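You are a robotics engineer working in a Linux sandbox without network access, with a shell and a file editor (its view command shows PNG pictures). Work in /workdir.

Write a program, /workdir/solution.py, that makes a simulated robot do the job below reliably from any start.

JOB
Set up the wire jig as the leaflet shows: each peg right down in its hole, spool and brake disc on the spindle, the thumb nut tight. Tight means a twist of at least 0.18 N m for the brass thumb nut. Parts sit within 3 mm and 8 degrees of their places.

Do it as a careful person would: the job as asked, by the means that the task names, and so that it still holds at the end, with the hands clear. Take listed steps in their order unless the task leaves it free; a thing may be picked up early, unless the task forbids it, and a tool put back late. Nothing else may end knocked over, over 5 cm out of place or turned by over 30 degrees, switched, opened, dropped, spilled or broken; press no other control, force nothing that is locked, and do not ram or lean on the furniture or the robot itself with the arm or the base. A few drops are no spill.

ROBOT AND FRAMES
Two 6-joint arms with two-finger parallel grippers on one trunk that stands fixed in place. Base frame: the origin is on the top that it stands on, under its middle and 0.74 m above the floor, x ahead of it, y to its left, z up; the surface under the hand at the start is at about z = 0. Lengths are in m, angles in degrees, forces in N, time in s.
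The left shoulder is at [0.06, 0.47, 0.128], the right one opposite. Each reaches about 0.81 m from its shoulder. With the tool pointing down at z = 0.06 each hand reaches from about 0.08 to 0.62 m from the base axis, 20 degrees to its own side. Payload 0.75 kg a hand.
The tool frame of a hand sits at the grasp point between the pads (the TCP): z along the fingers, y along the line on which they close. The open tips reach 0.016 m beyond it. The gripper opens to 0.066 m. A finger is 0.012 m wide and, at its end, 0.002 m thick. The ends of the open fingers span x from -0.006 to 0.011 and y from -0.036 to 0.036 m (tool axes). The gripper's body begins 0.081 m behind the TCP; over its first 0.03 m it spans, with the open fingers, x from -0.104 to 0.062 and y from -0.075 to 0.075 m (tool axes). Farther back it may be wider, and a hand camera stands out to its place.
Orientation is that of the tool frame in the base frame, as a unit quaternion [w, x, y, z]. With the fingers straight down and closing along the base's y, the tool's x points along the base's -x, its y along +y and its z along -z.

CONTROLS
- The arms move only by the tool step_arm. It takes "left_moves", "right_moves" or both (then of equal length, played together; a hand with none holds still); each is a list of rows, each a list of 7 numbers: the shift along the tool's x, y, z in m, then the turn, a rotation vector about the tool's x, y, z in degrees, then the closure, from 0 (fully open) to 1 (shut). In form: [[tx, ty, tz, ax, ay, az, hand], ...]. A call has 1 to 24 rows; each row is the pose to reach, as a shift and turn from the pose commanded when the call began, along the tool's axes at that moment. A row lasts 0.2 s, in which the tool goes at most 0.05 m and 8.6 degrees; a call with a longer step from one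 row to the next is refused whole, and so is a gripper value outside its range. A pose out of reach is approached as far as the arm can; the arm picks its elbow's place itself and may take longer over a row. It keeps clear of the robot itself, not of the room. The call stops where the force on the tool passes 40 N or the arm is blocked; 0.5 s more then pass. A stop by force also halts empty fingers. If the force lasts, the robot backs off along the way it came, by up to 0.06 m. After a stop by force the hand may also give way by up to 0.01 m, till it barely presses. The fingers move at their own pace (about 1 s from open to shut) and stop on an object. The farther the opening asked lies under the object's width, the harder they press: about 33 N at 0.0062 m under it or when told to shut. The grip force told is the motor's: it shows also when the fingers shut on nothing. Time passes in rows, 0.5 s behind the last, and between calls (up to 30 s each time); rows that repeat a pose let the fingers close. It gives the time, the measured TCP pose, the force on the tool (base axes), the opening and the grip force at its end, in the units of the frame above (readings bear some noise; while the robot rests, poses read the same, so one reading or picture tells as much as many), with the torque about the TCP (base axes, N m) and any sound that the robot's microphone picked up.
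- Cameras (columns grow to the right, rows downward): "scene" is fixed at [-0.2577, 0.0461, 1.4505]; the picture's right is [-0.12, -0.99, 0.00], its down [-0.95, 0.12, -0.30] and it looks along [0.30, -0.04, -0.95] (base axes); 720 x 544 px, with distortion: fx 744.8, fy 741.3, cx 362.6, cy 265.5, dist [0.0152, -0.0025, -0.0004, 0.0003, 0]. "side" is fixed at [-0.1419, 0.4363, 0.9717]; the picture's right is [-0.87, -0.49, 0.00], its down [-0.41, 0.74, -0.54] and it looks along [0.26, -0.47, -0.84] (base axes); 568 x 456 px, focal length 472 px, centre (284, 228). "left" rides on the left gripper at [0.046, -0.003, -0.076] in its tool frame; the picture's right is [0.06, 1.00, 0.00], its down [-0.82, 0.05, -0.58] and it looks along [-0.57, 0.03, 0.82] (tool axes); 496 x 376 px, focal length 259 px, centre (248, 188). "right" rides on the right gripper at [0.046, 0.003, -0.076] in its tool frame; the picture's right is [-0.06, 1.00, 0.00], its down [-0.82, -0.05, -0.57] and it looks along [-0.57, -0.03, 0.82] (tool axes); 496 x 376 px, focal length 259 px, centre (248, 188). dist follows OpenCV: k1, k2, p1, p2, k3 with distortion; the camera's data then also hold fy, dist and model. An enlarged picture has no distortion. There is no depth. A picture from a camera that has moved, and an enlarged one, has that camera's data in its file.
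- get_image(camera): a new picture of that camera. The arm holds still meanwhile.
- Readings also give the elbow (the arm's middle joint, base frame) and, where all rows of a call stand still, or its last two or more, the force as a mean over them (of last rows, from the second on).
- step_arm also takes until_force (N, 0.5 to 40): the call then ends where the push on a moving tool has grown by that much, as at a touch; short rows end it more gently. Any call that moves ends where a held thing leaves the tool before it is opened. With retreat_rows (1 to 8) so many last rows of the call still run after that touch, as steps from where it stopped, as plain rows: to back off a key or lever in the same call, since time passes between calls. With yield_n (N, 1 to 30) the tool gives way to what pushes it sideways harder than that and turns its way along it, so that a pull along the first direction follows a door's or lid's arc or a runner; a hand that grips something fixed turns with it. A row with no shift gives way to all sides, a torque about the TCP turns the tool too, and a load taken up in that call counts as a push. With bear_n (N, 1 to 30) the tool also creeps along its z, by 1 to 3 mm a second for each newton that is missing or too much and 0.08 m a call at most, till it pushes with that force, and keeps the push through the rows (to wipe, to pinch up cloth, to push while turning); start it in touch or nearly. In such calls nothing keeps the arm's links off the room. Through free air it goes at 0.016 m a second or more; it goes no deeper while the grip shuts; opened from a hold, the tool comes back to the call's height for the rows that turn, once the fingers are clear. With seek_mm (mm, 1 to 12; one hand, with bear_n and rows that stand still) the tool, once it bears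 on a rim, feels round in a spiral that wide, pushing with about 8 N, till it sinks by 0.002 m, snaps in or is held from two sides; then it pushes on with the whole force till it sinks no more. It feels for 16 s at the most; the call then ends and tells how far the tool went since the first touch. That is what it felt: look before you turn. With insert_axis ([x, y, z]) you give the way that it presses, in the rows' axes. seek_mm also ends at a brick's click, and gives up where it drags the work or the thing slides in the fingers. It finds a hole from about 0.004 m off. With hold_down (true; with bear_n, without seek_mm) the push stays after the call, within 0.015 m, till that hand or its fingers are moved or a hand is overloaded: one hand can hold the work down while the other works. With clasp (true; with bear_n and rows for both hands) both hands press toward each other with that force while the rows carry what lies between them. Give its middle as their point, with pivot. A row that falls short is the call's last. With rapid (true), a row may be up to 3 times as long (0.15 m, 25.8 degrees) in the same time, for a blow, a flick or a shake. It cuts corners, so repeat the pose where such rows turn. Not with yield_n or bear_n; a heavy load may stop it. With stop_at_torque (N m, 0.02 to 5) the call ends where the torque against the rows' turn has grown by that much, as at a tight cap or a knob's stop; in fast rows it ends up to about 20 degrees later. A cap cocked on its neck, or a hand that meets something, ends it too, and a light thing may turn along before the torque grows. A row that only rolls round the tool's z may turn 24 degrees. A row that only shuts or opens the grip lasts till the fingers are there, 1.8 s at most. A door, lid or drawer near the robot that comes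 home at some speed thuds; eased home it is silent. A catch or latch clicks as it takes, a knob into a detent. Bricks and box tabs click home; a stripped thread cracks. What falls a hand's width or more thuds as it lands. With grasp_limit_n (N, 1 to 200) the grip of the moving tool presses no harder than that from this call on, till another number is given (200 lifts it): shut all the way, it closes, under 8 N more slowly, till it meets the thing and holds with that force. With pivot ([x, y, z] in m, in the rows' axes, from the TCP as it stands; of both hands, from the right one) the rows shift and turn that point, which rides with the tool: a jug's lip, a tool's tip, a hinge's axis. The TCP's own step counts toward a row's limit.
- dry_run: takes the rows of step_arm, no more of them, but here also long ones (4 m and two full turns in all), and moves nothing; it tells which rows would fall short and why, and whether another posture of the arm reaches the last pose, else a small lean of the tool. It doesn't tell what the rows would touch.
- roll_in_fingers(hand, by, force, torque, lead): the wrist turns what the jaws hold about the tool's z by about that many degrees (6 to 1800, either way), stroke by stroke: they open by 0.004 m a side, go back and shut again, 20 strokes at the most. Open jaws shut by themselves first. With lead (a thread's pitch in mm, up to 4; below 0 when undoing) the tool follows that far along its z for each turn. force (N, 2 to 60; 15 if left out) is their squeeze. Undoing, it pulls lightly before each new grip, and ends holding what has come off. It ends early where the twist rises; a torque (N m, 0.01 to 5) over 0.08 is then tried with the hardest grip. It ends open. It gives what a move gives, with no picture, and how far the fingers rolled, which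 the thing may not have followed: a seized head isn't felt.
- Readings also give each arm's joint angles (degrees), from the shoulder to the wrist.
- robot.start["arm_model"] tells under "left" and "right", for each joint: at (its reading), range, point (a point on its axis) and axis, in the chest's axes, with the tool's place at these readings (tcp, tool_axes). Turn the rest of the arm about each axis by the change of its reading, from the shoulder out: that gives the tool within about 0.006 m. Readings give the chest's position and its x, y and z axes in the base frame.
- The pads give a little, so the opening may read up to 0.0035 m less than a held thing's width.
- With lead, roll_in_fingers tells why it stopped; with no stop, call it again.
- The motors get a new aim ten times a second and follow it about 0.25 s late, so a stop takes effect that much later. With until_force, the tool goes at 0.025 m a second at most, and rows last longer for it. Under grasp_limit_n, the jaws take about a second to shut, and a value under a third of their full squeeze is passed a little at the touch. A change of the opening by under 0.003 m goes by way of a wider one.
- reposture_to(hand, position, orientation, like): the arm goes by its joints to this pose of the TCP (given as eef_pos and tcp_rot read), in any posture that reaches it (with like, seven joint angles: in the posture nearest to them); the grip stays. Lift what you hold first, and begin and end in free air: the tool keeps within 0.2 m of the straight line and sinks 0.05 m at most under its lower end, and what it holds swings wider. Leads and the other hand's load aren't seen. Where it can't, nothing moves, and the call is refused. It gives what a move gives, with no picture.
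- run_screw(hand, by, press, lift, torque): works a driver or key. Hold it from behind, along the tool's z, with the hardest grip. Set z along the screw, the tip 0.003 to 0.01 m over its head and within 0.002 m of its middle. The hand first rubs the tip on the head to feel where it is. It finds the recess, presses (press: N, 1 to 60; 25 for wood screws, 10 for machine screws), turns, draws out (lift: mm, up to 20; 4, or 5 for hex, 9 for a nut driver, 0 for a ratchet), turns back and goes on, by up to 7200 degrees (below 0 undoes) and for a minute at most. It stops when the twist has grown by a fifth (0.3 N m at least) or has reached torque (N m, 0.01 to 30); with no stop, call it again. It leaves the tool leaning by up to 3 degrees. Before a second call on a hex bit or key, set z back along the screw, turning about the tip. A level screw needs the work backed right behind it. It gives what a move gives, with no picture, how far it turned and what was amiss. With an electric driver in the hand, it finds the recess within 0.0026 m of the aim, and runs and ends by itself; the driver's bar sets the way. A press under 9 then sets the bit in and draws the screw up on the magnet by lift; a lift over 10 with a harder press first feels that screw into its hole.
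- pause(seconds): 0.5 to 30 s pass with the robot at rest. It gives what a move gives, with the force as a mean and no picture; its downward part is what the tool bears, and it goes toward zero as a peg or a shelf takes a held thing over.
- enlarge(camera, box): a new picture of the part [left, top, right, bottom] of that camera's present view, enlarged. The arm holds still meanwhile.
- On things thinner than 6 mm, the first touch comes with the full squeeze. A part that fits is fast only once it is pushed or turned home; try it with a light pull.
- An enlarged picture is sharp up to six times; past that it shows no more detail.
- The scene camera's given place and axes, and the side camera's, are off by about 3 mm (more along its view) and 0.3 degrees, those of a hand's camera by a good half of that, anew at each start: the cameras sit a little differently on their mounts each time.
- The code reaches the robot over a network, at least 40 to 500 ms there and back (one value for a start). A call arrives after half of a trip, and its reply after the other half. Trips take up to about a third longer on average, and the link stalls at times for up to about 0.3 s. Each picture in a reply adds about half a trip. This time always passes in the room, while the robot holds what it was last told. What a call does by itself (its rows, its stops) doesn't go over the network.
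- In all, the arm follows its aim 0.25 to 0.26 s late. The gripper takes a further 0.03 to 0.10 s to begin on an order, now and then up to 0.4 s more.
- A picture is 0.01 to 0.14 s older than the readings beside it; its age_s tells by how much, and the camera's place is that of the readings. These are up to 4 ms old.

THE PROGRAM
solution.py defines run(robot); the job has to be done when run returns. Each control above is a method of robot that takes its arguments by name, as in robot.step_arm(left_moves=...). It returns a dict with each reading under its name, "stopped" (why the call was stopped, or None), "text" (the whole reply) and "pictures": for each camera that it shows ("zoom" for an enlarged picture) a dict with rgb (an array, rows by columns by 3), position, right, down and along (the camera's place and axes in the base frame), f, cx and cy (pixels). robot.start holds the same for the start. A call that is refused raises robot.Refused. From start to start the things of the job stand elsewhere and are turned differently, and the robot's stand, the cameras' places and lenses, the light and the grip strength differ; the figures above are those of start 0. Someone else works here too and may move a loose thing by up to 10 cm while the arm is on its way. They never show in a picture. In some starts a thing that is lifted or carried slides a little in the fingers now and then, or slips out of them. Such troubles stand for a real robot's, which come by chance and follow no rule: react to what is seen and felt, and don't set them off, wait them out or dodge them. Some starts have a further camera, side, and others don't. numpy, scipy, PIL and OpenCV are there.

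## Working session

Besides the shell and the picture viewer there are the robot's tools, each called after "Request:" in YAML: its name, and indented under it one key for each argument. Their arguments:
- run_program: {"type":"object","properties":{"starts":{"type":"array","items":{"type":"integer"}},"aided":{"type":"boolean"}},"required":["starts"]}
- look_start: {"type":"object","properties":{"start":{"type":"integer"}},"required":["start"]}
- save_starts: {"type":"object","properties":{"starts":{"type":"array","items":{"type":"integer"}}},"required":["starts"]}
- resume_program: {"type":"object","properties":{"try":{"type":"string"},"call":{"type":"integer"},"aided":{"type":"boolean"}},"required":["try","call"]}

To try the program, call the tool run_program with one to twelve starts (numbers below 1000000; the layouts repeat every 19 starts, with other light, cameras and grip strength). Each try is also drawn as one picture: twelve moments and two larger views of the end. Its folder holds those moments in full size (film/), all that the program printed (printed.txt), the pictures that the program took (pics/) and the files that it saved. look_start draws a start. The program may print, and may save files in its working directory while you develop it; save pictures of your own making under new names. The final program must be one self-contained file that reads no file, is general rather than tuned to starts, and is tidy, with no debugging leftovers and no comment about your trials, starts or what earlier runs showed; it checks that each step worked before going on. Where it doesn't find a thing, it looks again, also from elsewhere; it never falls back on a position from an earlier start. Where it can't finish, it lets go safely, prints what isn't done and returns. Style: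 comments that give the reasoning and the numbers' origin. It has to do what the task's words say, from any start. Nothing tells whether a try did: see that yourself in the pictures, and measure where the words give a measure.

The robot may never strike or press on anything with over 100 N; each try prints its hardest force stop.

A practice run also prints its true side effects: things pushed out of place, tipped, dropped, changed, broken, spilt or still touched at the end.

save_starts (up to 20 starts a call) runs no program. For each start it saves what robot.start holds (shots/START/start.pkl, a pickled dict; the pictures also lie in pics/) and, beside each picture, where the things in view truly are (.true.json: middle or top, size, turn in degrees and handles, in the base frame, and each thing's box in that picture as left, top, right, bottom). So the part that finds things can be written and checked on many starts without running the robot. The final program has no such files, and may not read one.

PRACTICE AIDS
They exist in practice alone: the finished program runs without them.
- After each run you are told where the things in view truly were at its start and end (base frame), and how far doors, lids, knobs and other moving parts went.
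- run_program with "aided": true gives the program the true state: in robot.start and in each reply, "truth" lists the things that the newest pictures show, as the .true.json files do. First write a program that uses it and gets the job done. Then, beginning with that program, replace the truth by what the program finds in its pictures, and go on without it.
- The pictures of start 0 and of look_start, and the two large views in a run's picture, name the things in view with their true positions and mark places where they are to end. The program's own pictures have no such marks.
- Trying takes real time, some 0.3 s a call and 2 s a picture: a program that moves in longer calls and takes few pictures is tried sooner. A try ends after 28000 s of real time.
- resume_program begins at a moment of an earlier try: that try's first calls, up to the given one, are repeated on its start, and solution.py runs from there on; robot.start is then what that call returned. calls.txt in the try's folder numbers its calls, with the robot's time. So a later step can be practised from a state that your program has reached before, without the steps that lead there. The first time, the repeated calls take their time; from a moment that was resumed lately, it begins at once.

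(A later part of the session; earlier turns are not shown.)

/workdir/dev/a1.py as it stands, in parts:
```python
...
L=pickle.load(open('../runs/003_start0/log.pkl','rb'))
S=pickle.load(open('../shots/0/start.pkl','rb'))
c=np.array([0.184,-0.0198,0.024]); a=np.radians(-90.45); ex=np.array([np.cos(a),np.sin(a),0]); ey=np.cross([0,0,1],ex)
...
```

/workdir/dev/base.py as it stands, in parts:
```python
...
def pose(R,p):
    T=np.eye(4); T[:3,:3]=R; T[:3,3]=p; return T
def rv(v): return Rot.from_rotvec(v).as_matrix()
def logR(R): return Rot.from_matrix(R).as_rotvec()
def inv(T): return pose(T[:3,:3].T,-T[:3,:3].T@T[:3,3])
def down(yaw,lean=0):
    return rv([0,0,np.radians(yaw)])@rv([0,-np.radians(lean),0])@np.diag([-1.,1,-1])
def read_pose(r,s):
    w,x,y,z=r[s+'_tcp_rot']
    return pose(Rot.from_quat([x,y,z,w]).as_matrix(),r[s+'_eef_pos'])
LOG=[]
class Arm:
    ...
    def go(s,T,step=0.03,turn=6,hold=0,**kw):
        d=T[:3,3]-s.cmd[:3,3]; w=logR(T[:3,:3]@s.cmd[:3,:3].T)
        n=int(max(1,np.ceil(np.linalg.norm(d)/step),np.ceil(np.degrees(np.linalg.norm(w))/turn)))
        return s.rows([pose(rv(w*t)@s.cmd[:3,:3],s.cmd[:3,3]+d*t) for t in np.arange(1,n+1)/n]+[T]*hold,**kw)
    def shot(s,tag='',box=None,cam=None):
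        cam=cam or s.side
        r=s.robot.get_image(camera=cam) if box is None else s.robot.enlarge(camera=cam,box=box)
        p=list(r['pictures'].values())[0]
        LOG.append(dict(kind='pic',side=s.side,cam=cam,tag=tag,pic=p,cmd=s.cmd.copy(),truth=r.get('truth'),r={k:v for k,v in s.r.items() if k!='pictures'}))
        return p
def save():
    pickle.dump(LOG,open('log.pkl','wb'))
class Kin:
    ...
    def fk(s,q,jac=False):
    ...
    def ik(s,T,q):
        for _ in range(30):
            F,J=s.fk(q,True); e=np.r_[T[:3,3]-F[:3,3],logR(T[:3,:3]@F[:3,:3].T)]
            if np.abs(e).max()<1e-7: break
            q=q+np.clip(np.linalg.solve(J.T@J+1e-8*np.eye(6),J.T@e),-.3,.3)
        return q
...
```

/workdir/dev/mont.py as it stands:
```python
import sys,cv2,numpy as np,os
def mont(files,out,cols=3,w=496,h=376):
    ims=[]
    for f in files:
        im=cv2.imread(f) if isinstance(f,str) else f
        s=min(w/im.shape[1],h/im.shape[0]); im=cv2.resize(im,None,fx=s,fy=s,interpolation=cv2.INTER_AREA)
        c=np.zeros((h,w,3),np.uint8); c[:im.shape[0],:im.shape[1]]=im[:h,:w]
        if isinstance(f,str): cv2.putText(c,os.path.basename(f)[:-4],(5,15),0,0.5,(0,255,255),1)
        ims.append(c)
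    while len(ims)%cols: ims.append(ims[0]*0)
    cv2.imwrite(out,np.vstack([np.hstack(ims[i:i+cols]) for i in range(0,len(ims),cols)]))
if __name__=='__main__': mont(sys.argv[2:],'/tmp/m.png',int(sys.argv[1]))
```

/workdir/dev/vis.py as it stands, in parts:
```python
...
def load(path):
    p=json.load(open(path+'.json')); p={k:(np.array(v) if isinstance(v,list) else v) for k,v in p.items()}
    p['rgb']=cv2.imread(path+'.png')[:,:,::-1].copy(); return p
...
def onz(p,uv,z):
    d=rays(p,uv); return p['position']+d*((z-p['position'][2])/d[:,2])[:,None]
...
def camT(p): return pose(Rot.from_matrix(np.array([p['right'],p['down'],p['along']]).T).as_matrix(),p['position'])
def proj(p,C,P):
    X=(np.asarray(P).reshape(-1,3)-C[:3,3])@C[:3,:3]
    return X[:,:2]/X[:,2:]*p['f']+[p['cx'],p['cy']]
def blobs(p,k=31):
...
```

View /tmp/m.png

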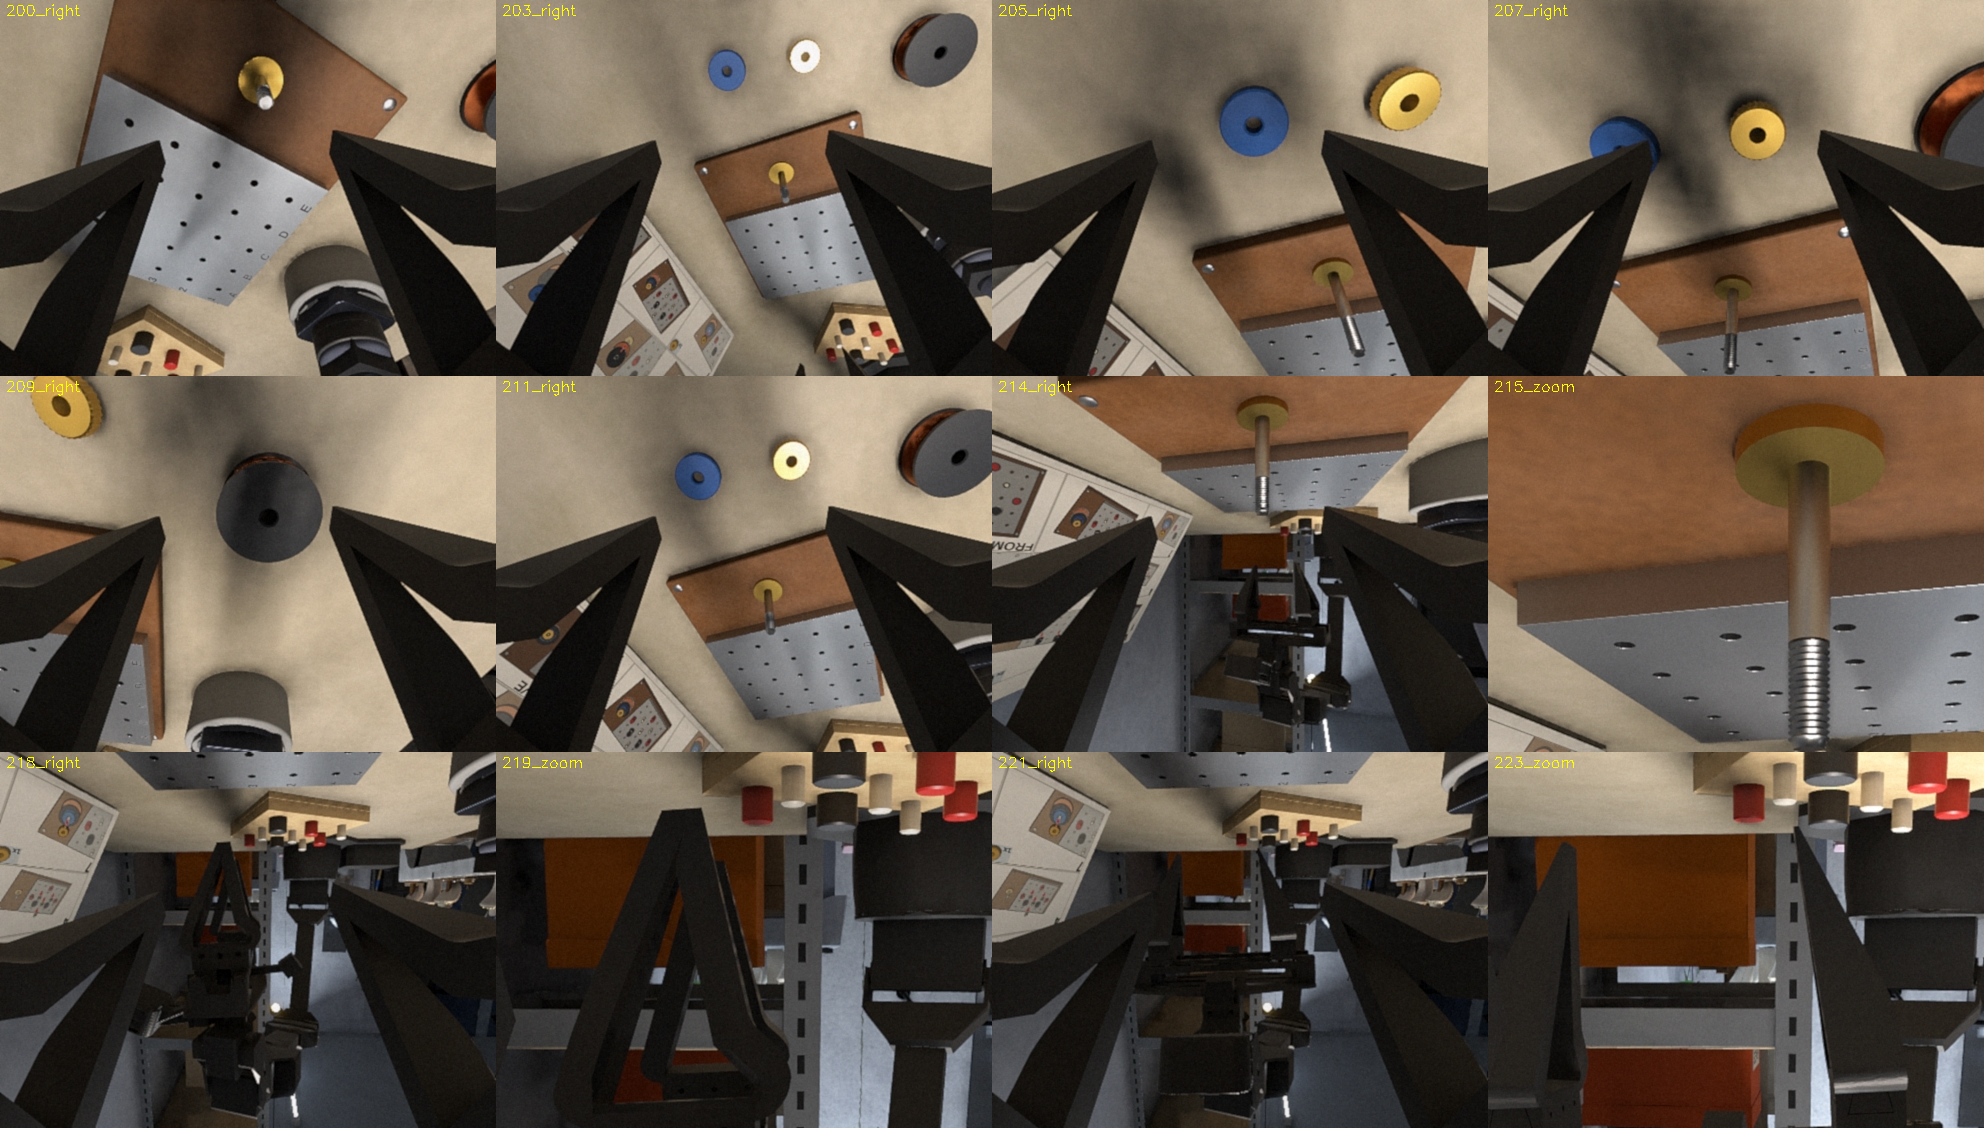

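```bash
cd /workdir/dev && cat > a2.py <<'EOF'
from vis import *
np.set_printoptions(precision=2,suppress=True,linewidth=200)
L=pickle.load(open('../runs/004_start0/log.pkl','rb'))
S=pickle.load(open('../shots/0/start.pkl','rb'))
K=Kin(S,'left')
# precise mount
pics=[l for l in L if l['kind']=='pic' and l['cam']=='left']
Ms=[inv(read_pose(l['r'],'left'))@camT(l['pic']) for l in pics]
M=pose(Rot.from_matrix([m[:3,:3] for m in Ms]).mean().as_matrix(),np.mean([m[:3,3] for m in Ms],0))
print(repr(M.round(5).tolist()), np.std([m[:3,3] for m in Ms],0)*1e3)
c=np.array([0.184,-0.0198,0.024]); a=np.radians(-90.45); ex=np.array([np.cos(a),np.sin(a),0]); ey=np.cross([0,0,1],ex)
G=np.array([c+0.032*(i*ex+j*ey) for i in range(-2,3) for j in range(-2,3)])
def ex6(x): return pose(rv(x[3:]),x[:3])
def model(x,q):
    d=x[:6].copy()
    if len(x)>18:
        a2=q[1]; a3=q[1]+q[2]; a5=a3+q[4]
        d[1]+=x[18]*np.sin(a2); d[2]+=x[19]*np.sin(a3); d[1]+=x[20]*np.sin(a3);  d[4]+=x[21]*np.sin(a5)
    return ex6(x[12:18])@K.fk(q+d)@M@ex6(x[6:12])
obs=[]; x=np.zeros(18)
w=np.r_[[1/0.05]*6,[1/0.002]*3,[1/0.003]*3,[1/0.006]*3,1e4,1e4,1/0.005]
def res(x):
    r=[]
    for q,C,n,l in obs:
        P=model(x,q); r+=list((P[:3,3]-C[:3,3])/0.0003)+list(logR(P[:3,:3]@C[:3,:3].T)/0.002)
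    return np.r_[r,x[:18]*w,x[18:]/0.02]
for l in pics:
    p=l['pic']; B=blobs(p); q=K.ik(camT(p)@inv(M),K.q(l['r'],'left')); C0=model(x,q); C=C0.copy()
    if len(B)<6: continue
    for tol in ((0.014,0.008,0.003,0.002) if not obs else (0.008,0.004,0.002)):
        qq=dict(p,position=C[:3,3],right=C[:3,0],down=C[:3,1],along=C[:3,2])
        P=onz(qq,B[:,:2],c[2]); d=np.linalg.norm(P[:,None]-G[None],axis=2); j=d.argmin(1); ok=d.min(1)<tol
        if ok.sum()<6: break
        f=lambda x:(proj(p,pose(rv(x[3:])@C0[:3,:3],C0[:3,3]+x[:3]),G[j[ok]])-B[ok,:2]).ravel()
        r=least_squares(f,np.zeros(6),loss='soft_l1',f_scale=0.5); y=r.x; C=pose(rv(y[3:])@C0[:3,:3],C0[:3,3]+y[:3])
    if ok.sum()<6: print('skip',l['tag']); continue
    obs.append((q,C,ok.sum(),l)); x=least_squares(res,x).x
    print(l['tag'].ljust(28),ok.sum(),'pred err',(C0-C)[:3,3]*1e3,np.degrees(logR(C0[:3,:3]@C[:3,:3].T)))
for xx in (x,np.r_[x,0,0,0,0]):
    x=least_squares(res,xx).x
    print('dq',np.degrees(x[:6]),'cam',x[6:9]*1e3,np.degrees(x[9:12]),'jig',x[12:15]*1e3,np.degrees(x[15:18]),np.degrees(x[18:]), np.sum(res(x)**2))
for q,C,n,l in obs:
    P=model(x,q); print(l['tag'].ljust(28),n,(P-C)[:3,3]*1e3,np.degrees(logR(P[:3,:3]@C[:3,:3].T)))
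last=None
for l in L:
    if 'probe' in l:
        j,a=l['probe']; q=np.degrees(K.ik(read_pose(l['r'],'left'),K.q(l['r'],'left')))
        if j!=last: print('\nj',j,end=' '); qq=np.degrees(K.ik(l['cmd'],np.radians(q)))[j]-a; last=j
        print(f'{a}:{q[j]-qq:.2f}',end=' ')
EOF
python3 a2.py
```

```text
[[0.0601, -0.81652, -0.57418, 0.04564], [0.99819, 0.04993, 0.03348, -0.00299], [0.00133, -0.57515, 0.81805, -0.07502], [0.0, 0.0, 0.0, 1.0]] [0.45 0.37 0.21]
first                        16 pred err [18.71  3.12  0.8 ] [-2.62  2.97  1.24]
j0 1                         17 pred err [-0.88  0.18 -0.38] [ 0.   -0.19  0.04]
j0 -1                        17 pred err [-0.04 -0.03 -0.18] [-0.07  0.02 -0.02]
j1 1                         17 pred err [-0.35 -0.09  0.01] [-0.03 -0.16  0.02]
j1 -1                        17 pred err [-0.04 -0.01 -0.08] [ 0.02 -0.04 -0.  ]
j2 1                         17 pred err [ 0.14  0.25 -0.13] [-0.03  0.02  0.04]
j2 -1                        18 pred err [-0.31 -0.05  0.19] [ 0.04 -0.04 -0.02]
j3 1                         18 pred err [-0.04  0.12 -0.18] [-0.04 -0.02 -0.02]
j3 -1                        18 pred err [-0.12 -0.32 -0.01] [ 0.07 -0.04 -0.01]
j4 1                         17 pred err [ 0.25  0.22 -0.18] [-0.05  0.04 -0.02]
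j4 -1                        18 pred err [ 0.    0.27 -0.02] [-0.03  0.02 -0.  ]
j5 1                         17 pred err [-0.13  0.22 -0.22] [-0.01 -0.06  0.01]
j5 -1                        17 pred err [-0.17 -0.19  0.2 ] [ 0.02 -0.    0.04]
-70 0 [0.13, 0.08, 0.12]     14 pred err [ 1.16  1.52 -0.14] [-0.16 -0.01 -0.01]
-70 0 [0.25, -0.08, 0.12]    8 pred err [ 1.37 -2.78  0.29] [ 0.39  0.26 -0.15]
-70 0 [0.19, 0.02, 0.22]     15 pred err [-0.1   2.72  0.1 ] [-0.11  0.1   0.01]
skip -70 20 [0.19, 0.15, 0.15]
skip -80 0 [0.15, 0.3, 0.1]
skip -80 20 [0.13, 0.24, 0.2]
skip -120 20 [0.3, 0.2, 0.2]
-70 -20 [0.19, 0.02, 0.12]   16 pred err [-0.41  1.36 -0.39] [-0.05 -0.08 -0.04]
-10 0 [0.17, 0, 0.11]        17 pred err [-0.7  -3.28 -0.04] [0.01 0.24 0.06]
50 0 [0.17, -0.03, 0.11]     16 pred err [-1.94  0.18 -0.61] [ 0.03 -0.32  0.01]
-70 0 [0.19, 0, 0.11]        17 pred err [-0.38  0.21 -0.06] [-0.01 -0.06  0.02]
-140 0 [0.19, 0, 0.11]       16 pred err [ 0.67  0.43 -0.29] [-0.08  0.18  0.02]
-70 30 [0.19, -0.02, 0.08]   12 pred err [ 0.07 -0.05 -0.32] [-0.08  0.09  0.04]
dq [ 1.93  0.9  -1.32 -3.57  2.36  1.21] cam [-0.37  1.9  -2.04] [-0.1  -0.08 -0.06] jig [-10.92  -0.93  -4.05] [ 0.   -0.    0.18] [] 137.04740864399335
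dq [ 2.    1.34 -0.97 -3.56  2.01  1.3 ] cam [-0.43  1.78 -1.91] [-0.12 -0.07 -0.05] jig [-10.74   0.98  -0.22] [ 0.   -0.    0.18] [-0.5  -0.54  0.33 -0.22] 99.93154627192519
first                        16 [ 0.59 -0.16  0.32] [ 0.04  0.13 -0.02]
j0 1                         17 [-0.32 -0.08 -0.06] [ 0.05 -0.08  0.01]
j0 -1                        17 [ 0.09 -0.15 -0.06] [-0.02  0.05 -0.03]
j1 1                         17 [-0.22 -0.21  0.02] [-0.01 -0.12  0.01]
j1 -1                        17 [-0.01 -0.17 -0.01] [ 0.04 -0.05 -0.01]
j2 1                         17 [ 0.16  0.07 -0.08] [-0.01 -0.    0.03]
j2 -1                        18 [-0.26 -0.13  0.22] [ 0.06 -0.06 -0.02]
j3 1                         18 [-0.01  0.04 -0.12] [-0.02 -0.05 -0.03]
j3 -1                        18 [-0.13 -0.4   0.03] [ 0.09 -0.07 -0.02]
j4 1                         17 [ 0.22  0.08 -0.14] [-0.03  0.02 -0.02]
j4 -1                        18 [ 0.02  0.16 -0.  ] [-0.01 -0.01 -0.01]
j5 1                         17 [-0.12  0.13 -0.21] [ 0.   -0.08 -0.  ]
j5 -1                        17 [-0.18 -0.26  0.2 ] [ 0.04 -0.03  0.03]
-70 0 [0.13, 0.08, 0.12]     14 [-0.1  -0.56  0.5 ] [-0.03 -0.03 -0.03]
-70 0 [0.25, -0.08, 0.12]    8 [ 0.42 -0.41  0.48] [ 0.18  0.17 -0.07]
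-70 0 [0.19, 0.02, 0.22]     15 [0.4  0.67 0.01] [-0.06  0.07  0.03]
-70 -20 [0.19, 0.02, 0.12]   16 [-0.16  0.79 -0.5 ] [-0.05 -0.07 -0.03]
-10 0 [0.17, 0, 0.11]        17 [ 0.45 -0.57  0.2 ] [0.07 0.15 0.05]
50 0 [0.17, -0.03, 0.11]     16 [-0.67  0.31 -0.22] [-0.09 -0.16  0.01]
-70 0 [0.19, 0, 0.11]        17 [-0.4   0.21 -0.06] [-0.01 -0.07  0.01]
-140 0 [0.19, 0, 0.11]       16 [ 0.46  0.4  -0.28] [-0.07  0.14  0.01]
-70 30 [0.19, -0.02, 0.08]   12 [-0.2   0.23 -0.24] [-0.09  0.15 -0.02]

j 0 0.25:-0.05 0.5:0.31 0.75:0.45 1:0.73 1.25:0.97 1.5:1.16 2:1.75 1.5:1.75 1:1.40 0.5:0.85 0:0.24 -0.5:-0.22 -1:-0.79 -1.5:-1.19 -1:-1.19 -0.5:-0.75 0:-0.19 
j 1 0.25:0.53 0.5:0.67 0.75:1.09 1:1.21 1.25:1.25 1.5:1.48 2:1.85 1.5:1.95 1:1.92 0.5:1.96 0:1.59 -0.5:1.15 -1:0.69 -1.5:0.17 -1:0.21 -0.5:0.15 0:0.14 
j 2 0.25:-0.15 0.5:0.05 0.75:0.27 1:0.89 1.25:0.95 1.5:0.90 2:1.66 1.5:1.70 1:1.42 0.5:1.04 0:0.20 -0.5:0.03 -1:-0.95 -1.5:-0.98 -1:-1.02 -0.5:-0.97 0:-0.56 
j 3 0.25:-0.59 0.5:-0.35 0.75:-0.02 1:0.22 1.25:0.31 1.5:0.54 2:1.14 1.5:0.87 1:0.39 0.5:-0.13 0:-0.53 -0.5:-1.14 -1:-1.56 -1.5:-2.04 -1:-1.74 -0.5:-1.23 0:-0.84 
j 4 0.25:0.14 0.5:1.16 0.75:1.17 1:1.21 1.25:1.59 1.5:1.57 2:1.79 1.5:1.88 1:1.43 0.5:0.45 0:0.45 -0.5:-0.37 -1:-0.60 -1.5:-1.00 -1:-0.59 -0.5:-0.17 0:-0.04 
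j 5 0.25:0.30 0.5:0.52 0.75:0.52 1:0.80 1.25:0.78 1.5:1.24 2:1.89 1.5:1.65 1:1.67 0.5:0.66 0:0.21 -0.5:-0.14 -1:-0.51 -1.5:-0.87 -1:-0.98 -0.5:-0.96 0:-0.09 
```

```bash
cd /workdir/dev && cat > a3.py <<'EOF'
from vis import *
np.set_printoptions(precision=2,suppress=True,linewidth=200,floatmode='fixed',sign=' ')
L=pickle.load(open('../runs/004_start0/log.pkl','rb'))
S=pickle.load(open('../shots/0/start.pkl','rb'))
K=Kin(S,'left')
q0=None
for l in L:
    if 'probe' in l:
        j,a=l['probe']; T=read_pose(l['r'],'left'); q=np.degrees(K.ik(T,K.q(l['r'],'left')))
        qc=np.degrees(K.ik(l['cmd'],np.radians(q)))
        if q0 is None: q0=qc.copy(); q0[j]-=a
        if j in(2,4,5): print(j,'%5.2f'%a,q-q0,(T-l['cmd'])[:3,3]*1e3,l['r']['left_contact_force'],l['r']['time'])
EOF
python3 a3.py
```

```text
2  0.25 [-0.11  0.24 -0.15 -0.46  0.27  0.10] [ 2.63 -0.13  0.07] [1.0, -1.7, 2.2] 65.3
2  0.50 [-0.14  0.21  0.05 -0.55  0.18  0.10] [ 3.25 -0.56  0.64] [2.4, -4.4, 2.9] 66.2
2  0.75 [-0.14  0.27  0.27 -0.42  0.22  0.06] [ 2.88 -0.59  0.20] [1.0, -3.6, 1.9] 67.0
2  1.00 [-0.15  0.24  0.89 -0.55  0.04  0.09] [ 3.01  0.57 -1.34] [1.9, -5.4, 2.0] 67.9
2  1.25 [-0.08  0.23  0.95 -0.73  0.14  0.14] [ 3.24  0.02 -0.29] [1.3, -3.4, 2.9] 68.8
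2  1.50 [-0.12  0.29  0.90 -0.53  0.55  0.11] [ 2.87 -0.03  0.75] [-1.1, 3.9, 1.8] 69.7
2  2.00 [-0.12  0.31  1.66 -0.64  0.00  0.14] [ 3.44 -0.55 -0.77] [0.9, -4.4, 2.7] 70.6
2  1.50 [-0.15  0.27  1.70 -0.66  0.16  0.05] [ 2.87  2.57 -3.15] [-0.9, 5.3, -1.1] 71.5
2  1.00 [-0.10  0.29  1.42 -0.58  0.51  0.08] [ 1.61  4.57 -4.34] [-2.7, 8.7, -2.6] 72.4
2  0.50 [-0.12  0.27  1.04 -0.60  0.34  0.13] [ 1.85  4.54 -4.86] [-0.6, 7.6, -2.0] 73.3
2  0.00 [-0.09  0.29  0.20 -0.60  0.42  0.15] [ 2.00  3.20 -3.40] [-1.9, 8.5, -2.1] 74.1
2 -0.50 [-0.10  0.26  0.03 -0.62  0.05  0.25] [ 2.05  3.44 -4.86] [-0.7, 4.5, -1.7] 75.0
2 -1.00 [-0.11  0.27 -0.95 -0.59  0.71  0.22] [ 2.01  3.45 -2.44] [-2.6, 11.3, -2.3] 75.9
2 -1.50 [-0.02  0.27 -0.98 -0.70  0.23  0.33] [ 1.58  3.84 -4.94] [-1.7, 8.0, -0.9] 76.8
2 -1.00 [-0.05  0.28 -1.02 -0.63  0.35  0.29] [ 2.11  1.85 -2.24] [-1.1, 4.4, 0.3] 77.7
2 -0.50 [-0.04  0.40 -0.97 -0.72  0.25  0.33] [ 2.95 -0.36 -0.86] [0.6, 0.4, 1.6] 78.6
2  0.00 [-0.01  0.25 -0.56 -0.66  0.24  0.09] [ 2.70 -1.00  0.80] [0.9, -2.7, 2.2] 79.5
4  0.25 [ 0.02  0.37 -0.02 -0.80  0.14  0.32] [ 2.54  0.36 -2.90] [0.7, -2.5, 0.4] 95.5
4  0.50 [-0.01  0.39 -0.06 -0.58  1.16  0.23] [ 1.38  2.63 -2.81] [-3.0, 8.5, -0.6] 96.4
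4  0.75 [-0.01  0.41 -0.09 -0.58  1.17  0.23] [ 1.63  1.69 -2.82] [-1.8, 4.0, -0.2] 97.3
4  1.00 [ 0.03  0.36 -0.01 -0.67  1.21  0.28] [ 1.77  1.35 -2.83] [-1.7, 4.0, -0.1] 98.2
4  1.25 [-0.02  0.51 -0.29 -0.61  1.59  0.22] [ 2.21  0.61 -2.65] [-0.5, 1.4, 0.0] 99.1
4  1.50 [-0.01  0.51 -0.27 -0.61  1.57  0.23] [ 2.35 -0.22 -2.77] [1.6, -4.5, 2.3] 100.0
4  2.00 [-0.01  0.40  0.01 -0.74  1.79  0.20] [ 2.64  0.20 -3.33] [2.3, -6.0, 1.5] 100.8
4  1.50 [-0.03  0.44 -0.03 -0.67  1.88  0.16] [ 2.05  1.98 -3.37] [1.0, -2.1, 0.2] 101.7
4  1.00 [ 0.01  0.42  0.02 -0.87  1.43  0.25] [ 2.27  2.45 -3.43] [1.8, -4.1, 0.9] 102.7
4  0.50 [-0.01  0.42  0.27 -0.71  0.45  0.19] [ 2.08  1.93 -4.81] [1.9, -7.4, 1.2] 103.6
4  0.00 [-0.01  0.42  0.27 -0.71  0.45  0.19] [ 1.60  3.60 -4.80] [-0.4, 2.6, -1.2] 104.4
4 -0.50 [-0.00  0.36  0.43 -0.72 -0.37  0.28] [ 1.62  3.17 -5.11] [0.7, -2.2, 0.0] 105.3
4 -1.00 [ 0.00  0.44  0.25 -0.68 -0.60  0.28] [ 1.43  3.25 -4.93] [0.5, -0.2, -0.1] 106.2
4 -1.50 [-0.00  0.46  0.23 -0.72 -1.00  0.28] [ 1.55  3.52 -4.96] [-1.6, 4.1, -2.1] 107.1
4 -1.00 [ 0.02  0.36  0.32 -0.68 -0.59  0.29] [ 1.23  3.55 -4.63] [-2.8, 7.1, -2.3] 108.0
4 -0.50 [ 0.04  0.49  0.10 -0.71 -0.17  0.32] [ 1.52  2.27 -4.51] [-1.0, 4.6, -1.4] 108.8
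4  0.00 [ 0.00  0.37  0.33 -0.66 -0.04  0.27] [ 1.70  2.10 -4.70] [0.4, 1.3, -0.9] 109.8
5  0.25 [ 0.03  0.44  0.19 -0.69  0.36  0.30] [ 1.40  2.80 -4.50] [-0.7, 3.6, -1.8] 110.7
5  0.50 [ 0.02  0.40  0.25 -0.60  0.27  0.52] [ 1.20  2.70 -4.50] [0.6, -1.1, -0.3] 111.6
5  0.75 [ 0.02  0.39  0.24 -0.60  0.28  0.52] [ 1.20  2.70 -4.40] [0.0, 2.1, -1.3] 112.5
5  1.00 [ 0.01  0.39  0.25 -0.75  0.11  0.80] [ 1.90  2.30 -4.40] [1.2, -3.1, 0.2] 113.4
5  1.25 [ 0.01  0.47  0.11 -0.67  0.25  0.78] [ 1.70  2.10 -4.40] [0.7, -3.6, 1.2] 114.3
5  1.50 [ 0.00  0.36  0.25 -0.64 -0.10  1.24] [ 1.80  1.50 -4.20] [1.0, -3.3, 1.0] 115.3
5  2.00 [-0.00  0.39  0.24 -0.57  0.13  1.89] [ 1.40  2.20 -4.40] [0.7, -2.5, 1.2] 116.2
5  1.50 [-0.05  0.44  0.13 -0.45  0.69  1.65] [ 1.00  3.60 -4.20] [-0.8, 6.0, -1.9] 117.1
5  1.00 [-0.01  0.43  0.14 -0.77  0.50  1.67] [ 1.90  3.20 -4.20] [1.0, -0.6, -0.2] 118.0
5  0.50 [-0.02  0.45  0.12 -0.69  0.43  0.66] [ 1.80  2.80 -4.20] [0.3, -0.5, 0.0] 118.9
5  0.00 [-0.02  0.42  0.19 -0.51  0.23  0.21] [ 1.30  2.30 -4.40] [-0.1, 0.2, 1.3] 119.8
5 -0.50 [ 0.03  0.39  0.24 -0.59  0.12 -0.14] [ 1.20  2.10 -4.40] [0.3, -4.9, 0.3] 120.6
5 -1.00 [-0.01  0.44  0.15 -0.55  0.57 -0.51] [ 1.10  3.30 -4.30] [-1.1, 2.6, -1.1] 121.5
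5 -1.50 [ 0.01  0.43  0.14 -0.70  0.41 -0.87] [ 1.60  2.80 -4.20] [-1.1, 1.0, -0.2] 122.4
5 -1.00 [-0.07  0.33  0.30 -0.52  0.21 -0.98] [ 1.60  2.80 -4.20] [-1.0, 1.6, -0.2] 123.3
5 -0.50 [-0.04  0.33  0.27 -0.52  0.23 -0.96] [ 1.40  2.70 -4.10] [-0.1, 0.8, 0.0] 124.1
5  0.00 [-0.04  0.41  0.19 -0.66  0.07 -0.09] [ 2.10  1.90 -4.30] [1.8, -2.6, 0.9] 125.0
```

```bash
cd /workdir/dev && cat > e3.py <<'EOF'
def run(robot):
    L=Arm(robot,'left'); R=Arm(robot,'right')
    L.go(pose(down(0),[0.24,0.47,0.24]),step=.045,turn=8); R.go(pose(down(0),[0.24,-0.47,0.24]),step=.045,turn=8)
    p=L.shot('scene',cam='scene'); L.shot('side',cam='side')
    A=np.array([p['right'],p['down'],p['along']])
    g=np.array([[x,y,0] for x in np.arange(-0.06,0.601,0.02) for y in np.arange(-0.54,0.461,0.02)])
    X=(g-p['position'])@A.T; uv=X[:,:2]/X[:,2:]*p['f']+[p['cx'],p['cy']]
    H,W=p['rgb'].shape[:2]
    uv=uv[(uv[:,0]>=0)&(uv[:,0]<W)&(uv[:,1]>=0)&(uv[:,1]<H)]
    k=np.median(X[:,2])/p['f']/0.0008
    w,h=W/k,H/k; lo,hi=uv.min(0),uv.max(0)
    nx,ny=int(np.ceil((hi[0]-lo[0])/w)),int(np.ceil((hi[1]-lo[1])/h))
    for x in np.linspace(lo[0],hi[0]-w,nx):
        for y in np.linspace(lo[1],hi[1]-h,ny):
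            if ((uv[:,0]>x)&(uv[:,0]<x+w)&(uv[:,1]>y)&(uv[:,1]<y+h)).sum()>10:
                L.shot('tile',box=[float(x),float(y),float(x+w),float(y+h)],cam='scene')
    print(k,nx,ny,len(LOG))
    save()
EOF
cat base.py e3.py > ../solution.py
```

```text
(no output)
```

Request:
run_program:
  starts: [1,2,3,12]
  aided: true

```text
start 1: the program ran to its end; ended at 4 s after 13 calls; force stops 0; side effects: none; picture: runs/005_start1/film.png
truly, at the start (base frame, m): large black peg middle [0.134, 0.288, 0.025], turned -69.0 degrees; large black peg middle [0.217, 0.213, 0.025], turned -69.0 degrees; medium red peg middle [0.105, 0.223, 0.025], turned -69.0 degrees; medium red peg middle [0.18, 0.306, 0.025], turned -69.0 degrees; medium red peg middle [0.17, 0.194, 0.025], turned -69.0 degrees; small white peg middle [0.087, 0.269, 0.025], turned -69.0 degrees; small white peg middle [0.198, 0.259, 0.025], turned -69.0 degrees; small white peg middle [0.123, 0.176, 0.025], turned -69.0 degrees; small white peg middle [0.152, 0.241, 0.025], turned -69.0 degrees; jig wire spool middle [0.061, -0.322, 0.013], turned 29.0 degrees; brake disc middle [0.253, -0.23, 0.005], turned 168.0 degrees; brass thumb nut middle [0.326, -0.271, 0.007], turned 61.0 degrees; brass wire spool middle [0.53, -0.545, 0.013], turned -90.0 degrees; copper wire spool middle [0.56, -0.465, 0.013], turned -90.0 degrees; peg block middle [0.152, 0.241, 0.011], turned -69.0 degrees
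truly, at the end (base frame, m): large black peg middle [0.134, 0.288, 0.025], turned -69.0 degrees; large black peg middle [0.217, 0.213, 0.025], turned -69.0 degrees; medium red peg middle [0.105, 0.223, 0.025], turned -69.0 degrees; medium red peg middle [0.18, 0.306, 0.025], turned -69.0 degrees; medium red peg middle [0.17, 0.194, 0.025], turned -69.0 degrees; small white peg middle [0.087, 0.269, 0.025], turned -69.0 degrees; small white peg middle [0.198, 0.259, 0.025], turned -69.0 degrees; small white peg middle [0.123, 0.176, 0.025], turned -69.0 degrees; small white peg middle [0.152, 0.241, 0.025], turned -69.0 degrees; jig wire spool middle [0.061, -0.322, 0.013], turned 29.0 degrees; brake disc middle [0.253, -0.23, 0.005], turned 168.0 degrees; brass thumb nut middle [0.326, -0.271, 0.007], turned 61.0 degrees; peg block middle [0.152, 0.241, 0.011], turned -69.0 degrees; brass wire spool middle [0.53, -0.545, 0.013], turned -90.0 degrees; copper wire spool middle [0.56, -0.465, 0.013], turned -90.0 degrees
2.657905208189238 3 3 13

start 2: the program ran to its end; ended at 6 s after 10 calls; force stops 0; side effects: none; picture: runs/005_start2/film.png
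truly, at the start (base frame, m): large black peg middle [0.212, 0.263, 0.025], turned -55.0 degrees; large black peg middle [0.31, 0.21, 0.025], turned -55.0 degrees; medium red peg middle [0.199, 0.194, 0.025], turned -55.0 degrees; medium red peg middle [0.253, 0.292, 0.025], turned -55.0 degrees; medium red peg middle [0.269, 0.181, 0.025], turned -55.0 degrees; small white peg middle [0.171, 0.235, 0.025], turned -55.0 degrees; small white peg middle [0.282, 0.251, 0.025], turned -55.0 degrees; small white peg middle [0.228, 0.153, 0.025], turned -55.0 degrees; small white peg middle [0.24, 0.222, 0.025], turned -55.0 degrees; jig wire spool middle [0.138, -0.297, 0.013], turned 58.0 degrees; brake disc middle [0.311, -0.248, 0.005], turned -176.0 degrees; brass thumb nut middle [0.294, -0.355, 0.007], turned 155.0 degrees; leaflet middle [0.55, -0.045, 0.133], turned -87.0 degrees; peg block middle [0.24, 0.222, 0.011], turned -55.0 degrees
truly, at the end (base frame, m): large black peg middle [0.212, 0.263, 0.025], turned -55.0 degrees; large black peg middle [0.31, 0.21, 0.025], turned -55.0 degrees; medium red peg middle [0.199, 0.194, 0.025], turned -55.0 degrees; medium red peg middle [0.253, 0.292, 0.025], turned -55.0 degrees; medium red peg middle [0.269, 0.181, 0.025], turned -55.0 degrees; small white peg middle [0.171, 0.235, 0.025], turned -55.0 degrees; small white peg middle [0.282, 0.251, 0.025], turned -55.0 degrees; small white peg middle [0.228, 0.153, 0.025], turned -55.0 degrees; small white peg middle [0.24, 0.222, 0.025], turned -55.0 degrees; jig wire spool middle [0.138, -0.297, 0.013], turned 58.0 degrees; brake disc middle [0.311, -0.248, 0.005], turned -176.0 degrees; brass thumb nut middle [0.294, -0.355, 0.007], turned 155.0 degrees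; peg block middle [0.24, 0.222, 0.011], turned -55.0 degrees
2.2395810236354357 2 3 10

start 3: the program ran to its end; ended at 6 s after 8 calls; force stops 0; side effects: none; picture: runs/005_start3/film.png
truly, at the start (base frame, m): large black peg middle [0.329, 0.305, 0.025], turned -78.0 degrees; large black peg middle [0.399, 0.217, 0.025], turned -78.0 degrees; medium red peg middle [0.29, 0.245, 0.025], turned -78.0 degrees; medium red peg middle [0.378, 0.315, 0.025], turned -78.0 degrees; medium red peg middle [0.35, 0.207, 0.025], turned -78.0 degrees; small white peg middle [0.28, 0.294, 0.025], turned -78.0 degrees; small white peg middle [0.388, 0.266, 0.025], turned -78.0 degrees; small white peg middle [0.322, 0.139, 0.006], turned 11.0 degrees; small white peg middle [0.339, 0.256, 0.025], turned -78.0 degrees; jig wire spool middle [0.198, -0.316, 0.013], turned 34.0 degrees; brake disc middle [0.368, -0.321, 0.005], turned 31.0 degrees; brass thumb nut middle [0.208, -0.432, 0.007], turned -78.0 degrees; peg block middle [0.339, 0.256, 0.011], turned -78.0 degrees; leaflet middle [0.543, -0.059, 0.133], turned -90.0 degrees
truly, at the end (base frame, m): large black peg middle [0.329, 0.305, 0.025], turned -78.0 degrees; large black peg middle [0.399, 0.217, 0.025], turned -78.0 degrees; medium red peg middle [0.29, 0.245, 0.025], turned -78.0 degrees; medium red peg middle [0.378, 0.315, 0.025], turned -78.0 degrees; medium red peg middle [0.35, 0.207, 0.025], turned -78.0 degrees; small white peg middle [0.28, 0.294, 0.025], turned -78.0 degrees; small white peg middle [0.388, 0.266, 0.025], turned -78.0 degrees; small white peg middle [0.322, 0.139, 0.006], turned 11.0 degrees; small white peg middle [0.339, 0.256, 0.025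], turned -78.0 degrees; jig wire spool middle [0.198, -0.316, 0.013], turned 34.0 degrees; brake disc middle [0.368, -0.321, 0.005], turned 31.0 degrees; brass thumb nut middle [0.208, -0.432, 0.007], turned -78.0 degrees; peg block middle [0.339, 0.256, 0.011], turned -78.0 degrees; brass wire spool middle [0.58, -0.545, 0.013], turned -90.0 degrees; copper wire spool middle [0.61, -0.465, 0.013], turned -90.0 degrees
1.9731014029701557 2 2 8

start 12: the program ran to its end; ended at 5 s after 8 calls; force stops 0; side effects: none; picture: runs/005_start12/film.png
truly, at the start (base frame, m): large black peg middle [0.327, 0.226, 0.025], turned -96.0 degrees; large black peg middle [0.366, 0.121, 0.025], turned -96.0 degrees; medium red peg middle [0.272, 0.182, 0.025], turned -96.0 degrees; medium red peg middle [0.376, 0.221, 0.025], turned -96.0 degrees; medium red peg middle [0.316, 0.127, 0.025], turned -96.0 degrees; small white peg middle [0.277, 0.232, 0.025], turned -96.0 degrees; small white peg middle [0.371, 0.171, 0.025], turned -96.0 degrees; small white peg middle [0.266, 0.132, 0.025], turned -96.0 degrees; small white peg middle [0.321, 0.176, 0.025], turned -96.0 degrees; jig wire spool middle [0.173, -0.315, 0.013], turned -64.0 degrees; brake disc middle [0.268, -0.317, 0.005], turned 180.0 degrees; brass thumb nut middle [0.281, -0.251, 0.007], turned -94.0 degrees; leaflet middle [0.487, -0.147, 0.133], turned -84.0 degrees; peg block middle [0.321, 0.176, 0.011], turned -96.0 degrees
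truly, at the end (base frame, m): large black peg middle [0.327, 0.226, 0.025], turned -96.0 degrees; large black peg middle [0.366, 0.121, 0.025], turned -96.0 degrees; medium red peg middle [0.272, 0.182, 0.025], turned -96.0 degrees; medium red peg middle [0.376, 0.221, 0.025], turned -96.0 degrees; medium red peg middle [0.316, 0.127, 0.025], turned -96.0 degrees; small white peg middle [0.277, 0.232, 0.025], turned -96.0 degrees; small white peg middle [0.371, 0.171, 0.025], turned -96.0 degrees; small white peg middle [0.266, 0.132, 0.025], turned -96.0 degrees; small white peg middle [0.321, 0.176, 0.025], turned -96.0 degrees; jig wire spool middle [0.173, -0.315, 0.013], turned -64.0 degrees; brake disc middle [0.268, -0.317, 0.005], turned 180.0 degrees; brass thumb nut middle [0.281, -0.251, 0.007], turned -94.0 degrees; brass wire spool middle [0.53, -0.545, 0.013], turned -90.0 degrees; peg block middle [0.321, 0.176, 0.011], turned -96.0 degrees; copper wire spool middle [0.56, -0.465, 0.013], turned -90.0 degrees; leaflet middle [0.487, -0.147, 0.133], turned -84.0 degrees
1.8174633159722218 2 2 8
```

```bash
cd /workdir/runs; ls; cat 00[5-8]*/printed.txt
```

```text
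002_start0
003_start0
004_start0
005_start1
005_start12
005_start2
005_start3
2.657905208189238 3 3 13
1.8174633159722218 2 2 8
2.2395810236354357 2 3 10
1.9731014029701557 2 2 8
```

```bash
cd /workdir
cd dev && cat > a4.py <<'EOF'
from vis import *
ims=[]
for s in (1,2,3,12):
    L=pickle.load(open(f'../runs/005_start{s}/log.pkl','rb'))
    xs=0.66-np.arange(760)*0.001; ys=0.55-np.arange(1150)*0.001
    X,Y=np.meshgrid(xs,ys,indexing='ij'); P=np.stack([X,Y,0*X],-1).reshape(-1,3)
    out=np.zeros((760,1150,3),np.uint8)
    for l in L:
        if l['kind']=='pic' and l['tag']=='tile':
            p=l['pic']; uv=proj(p,camT(p),P).reshape(760,1150,2).astype(np.float32)
            im=cv2.remap(p['rgb'],uv[...,0],uv[...,1],cv2.INTER_LINEAR); H,W=p['rgb'].shape[:2]
            m=(uv[...,0]>1)&(uv[...,0]<W-2)&(uv[...,1]>1)&(uv[...,1]<H-2); out[m]=im[m]
    ims.append(out[:,:,::-1])
from mont import mont
mont(ims,'/tmp/m.png',2,900,595)
EOF
python3 a4.py
```

```text
(no output)
```

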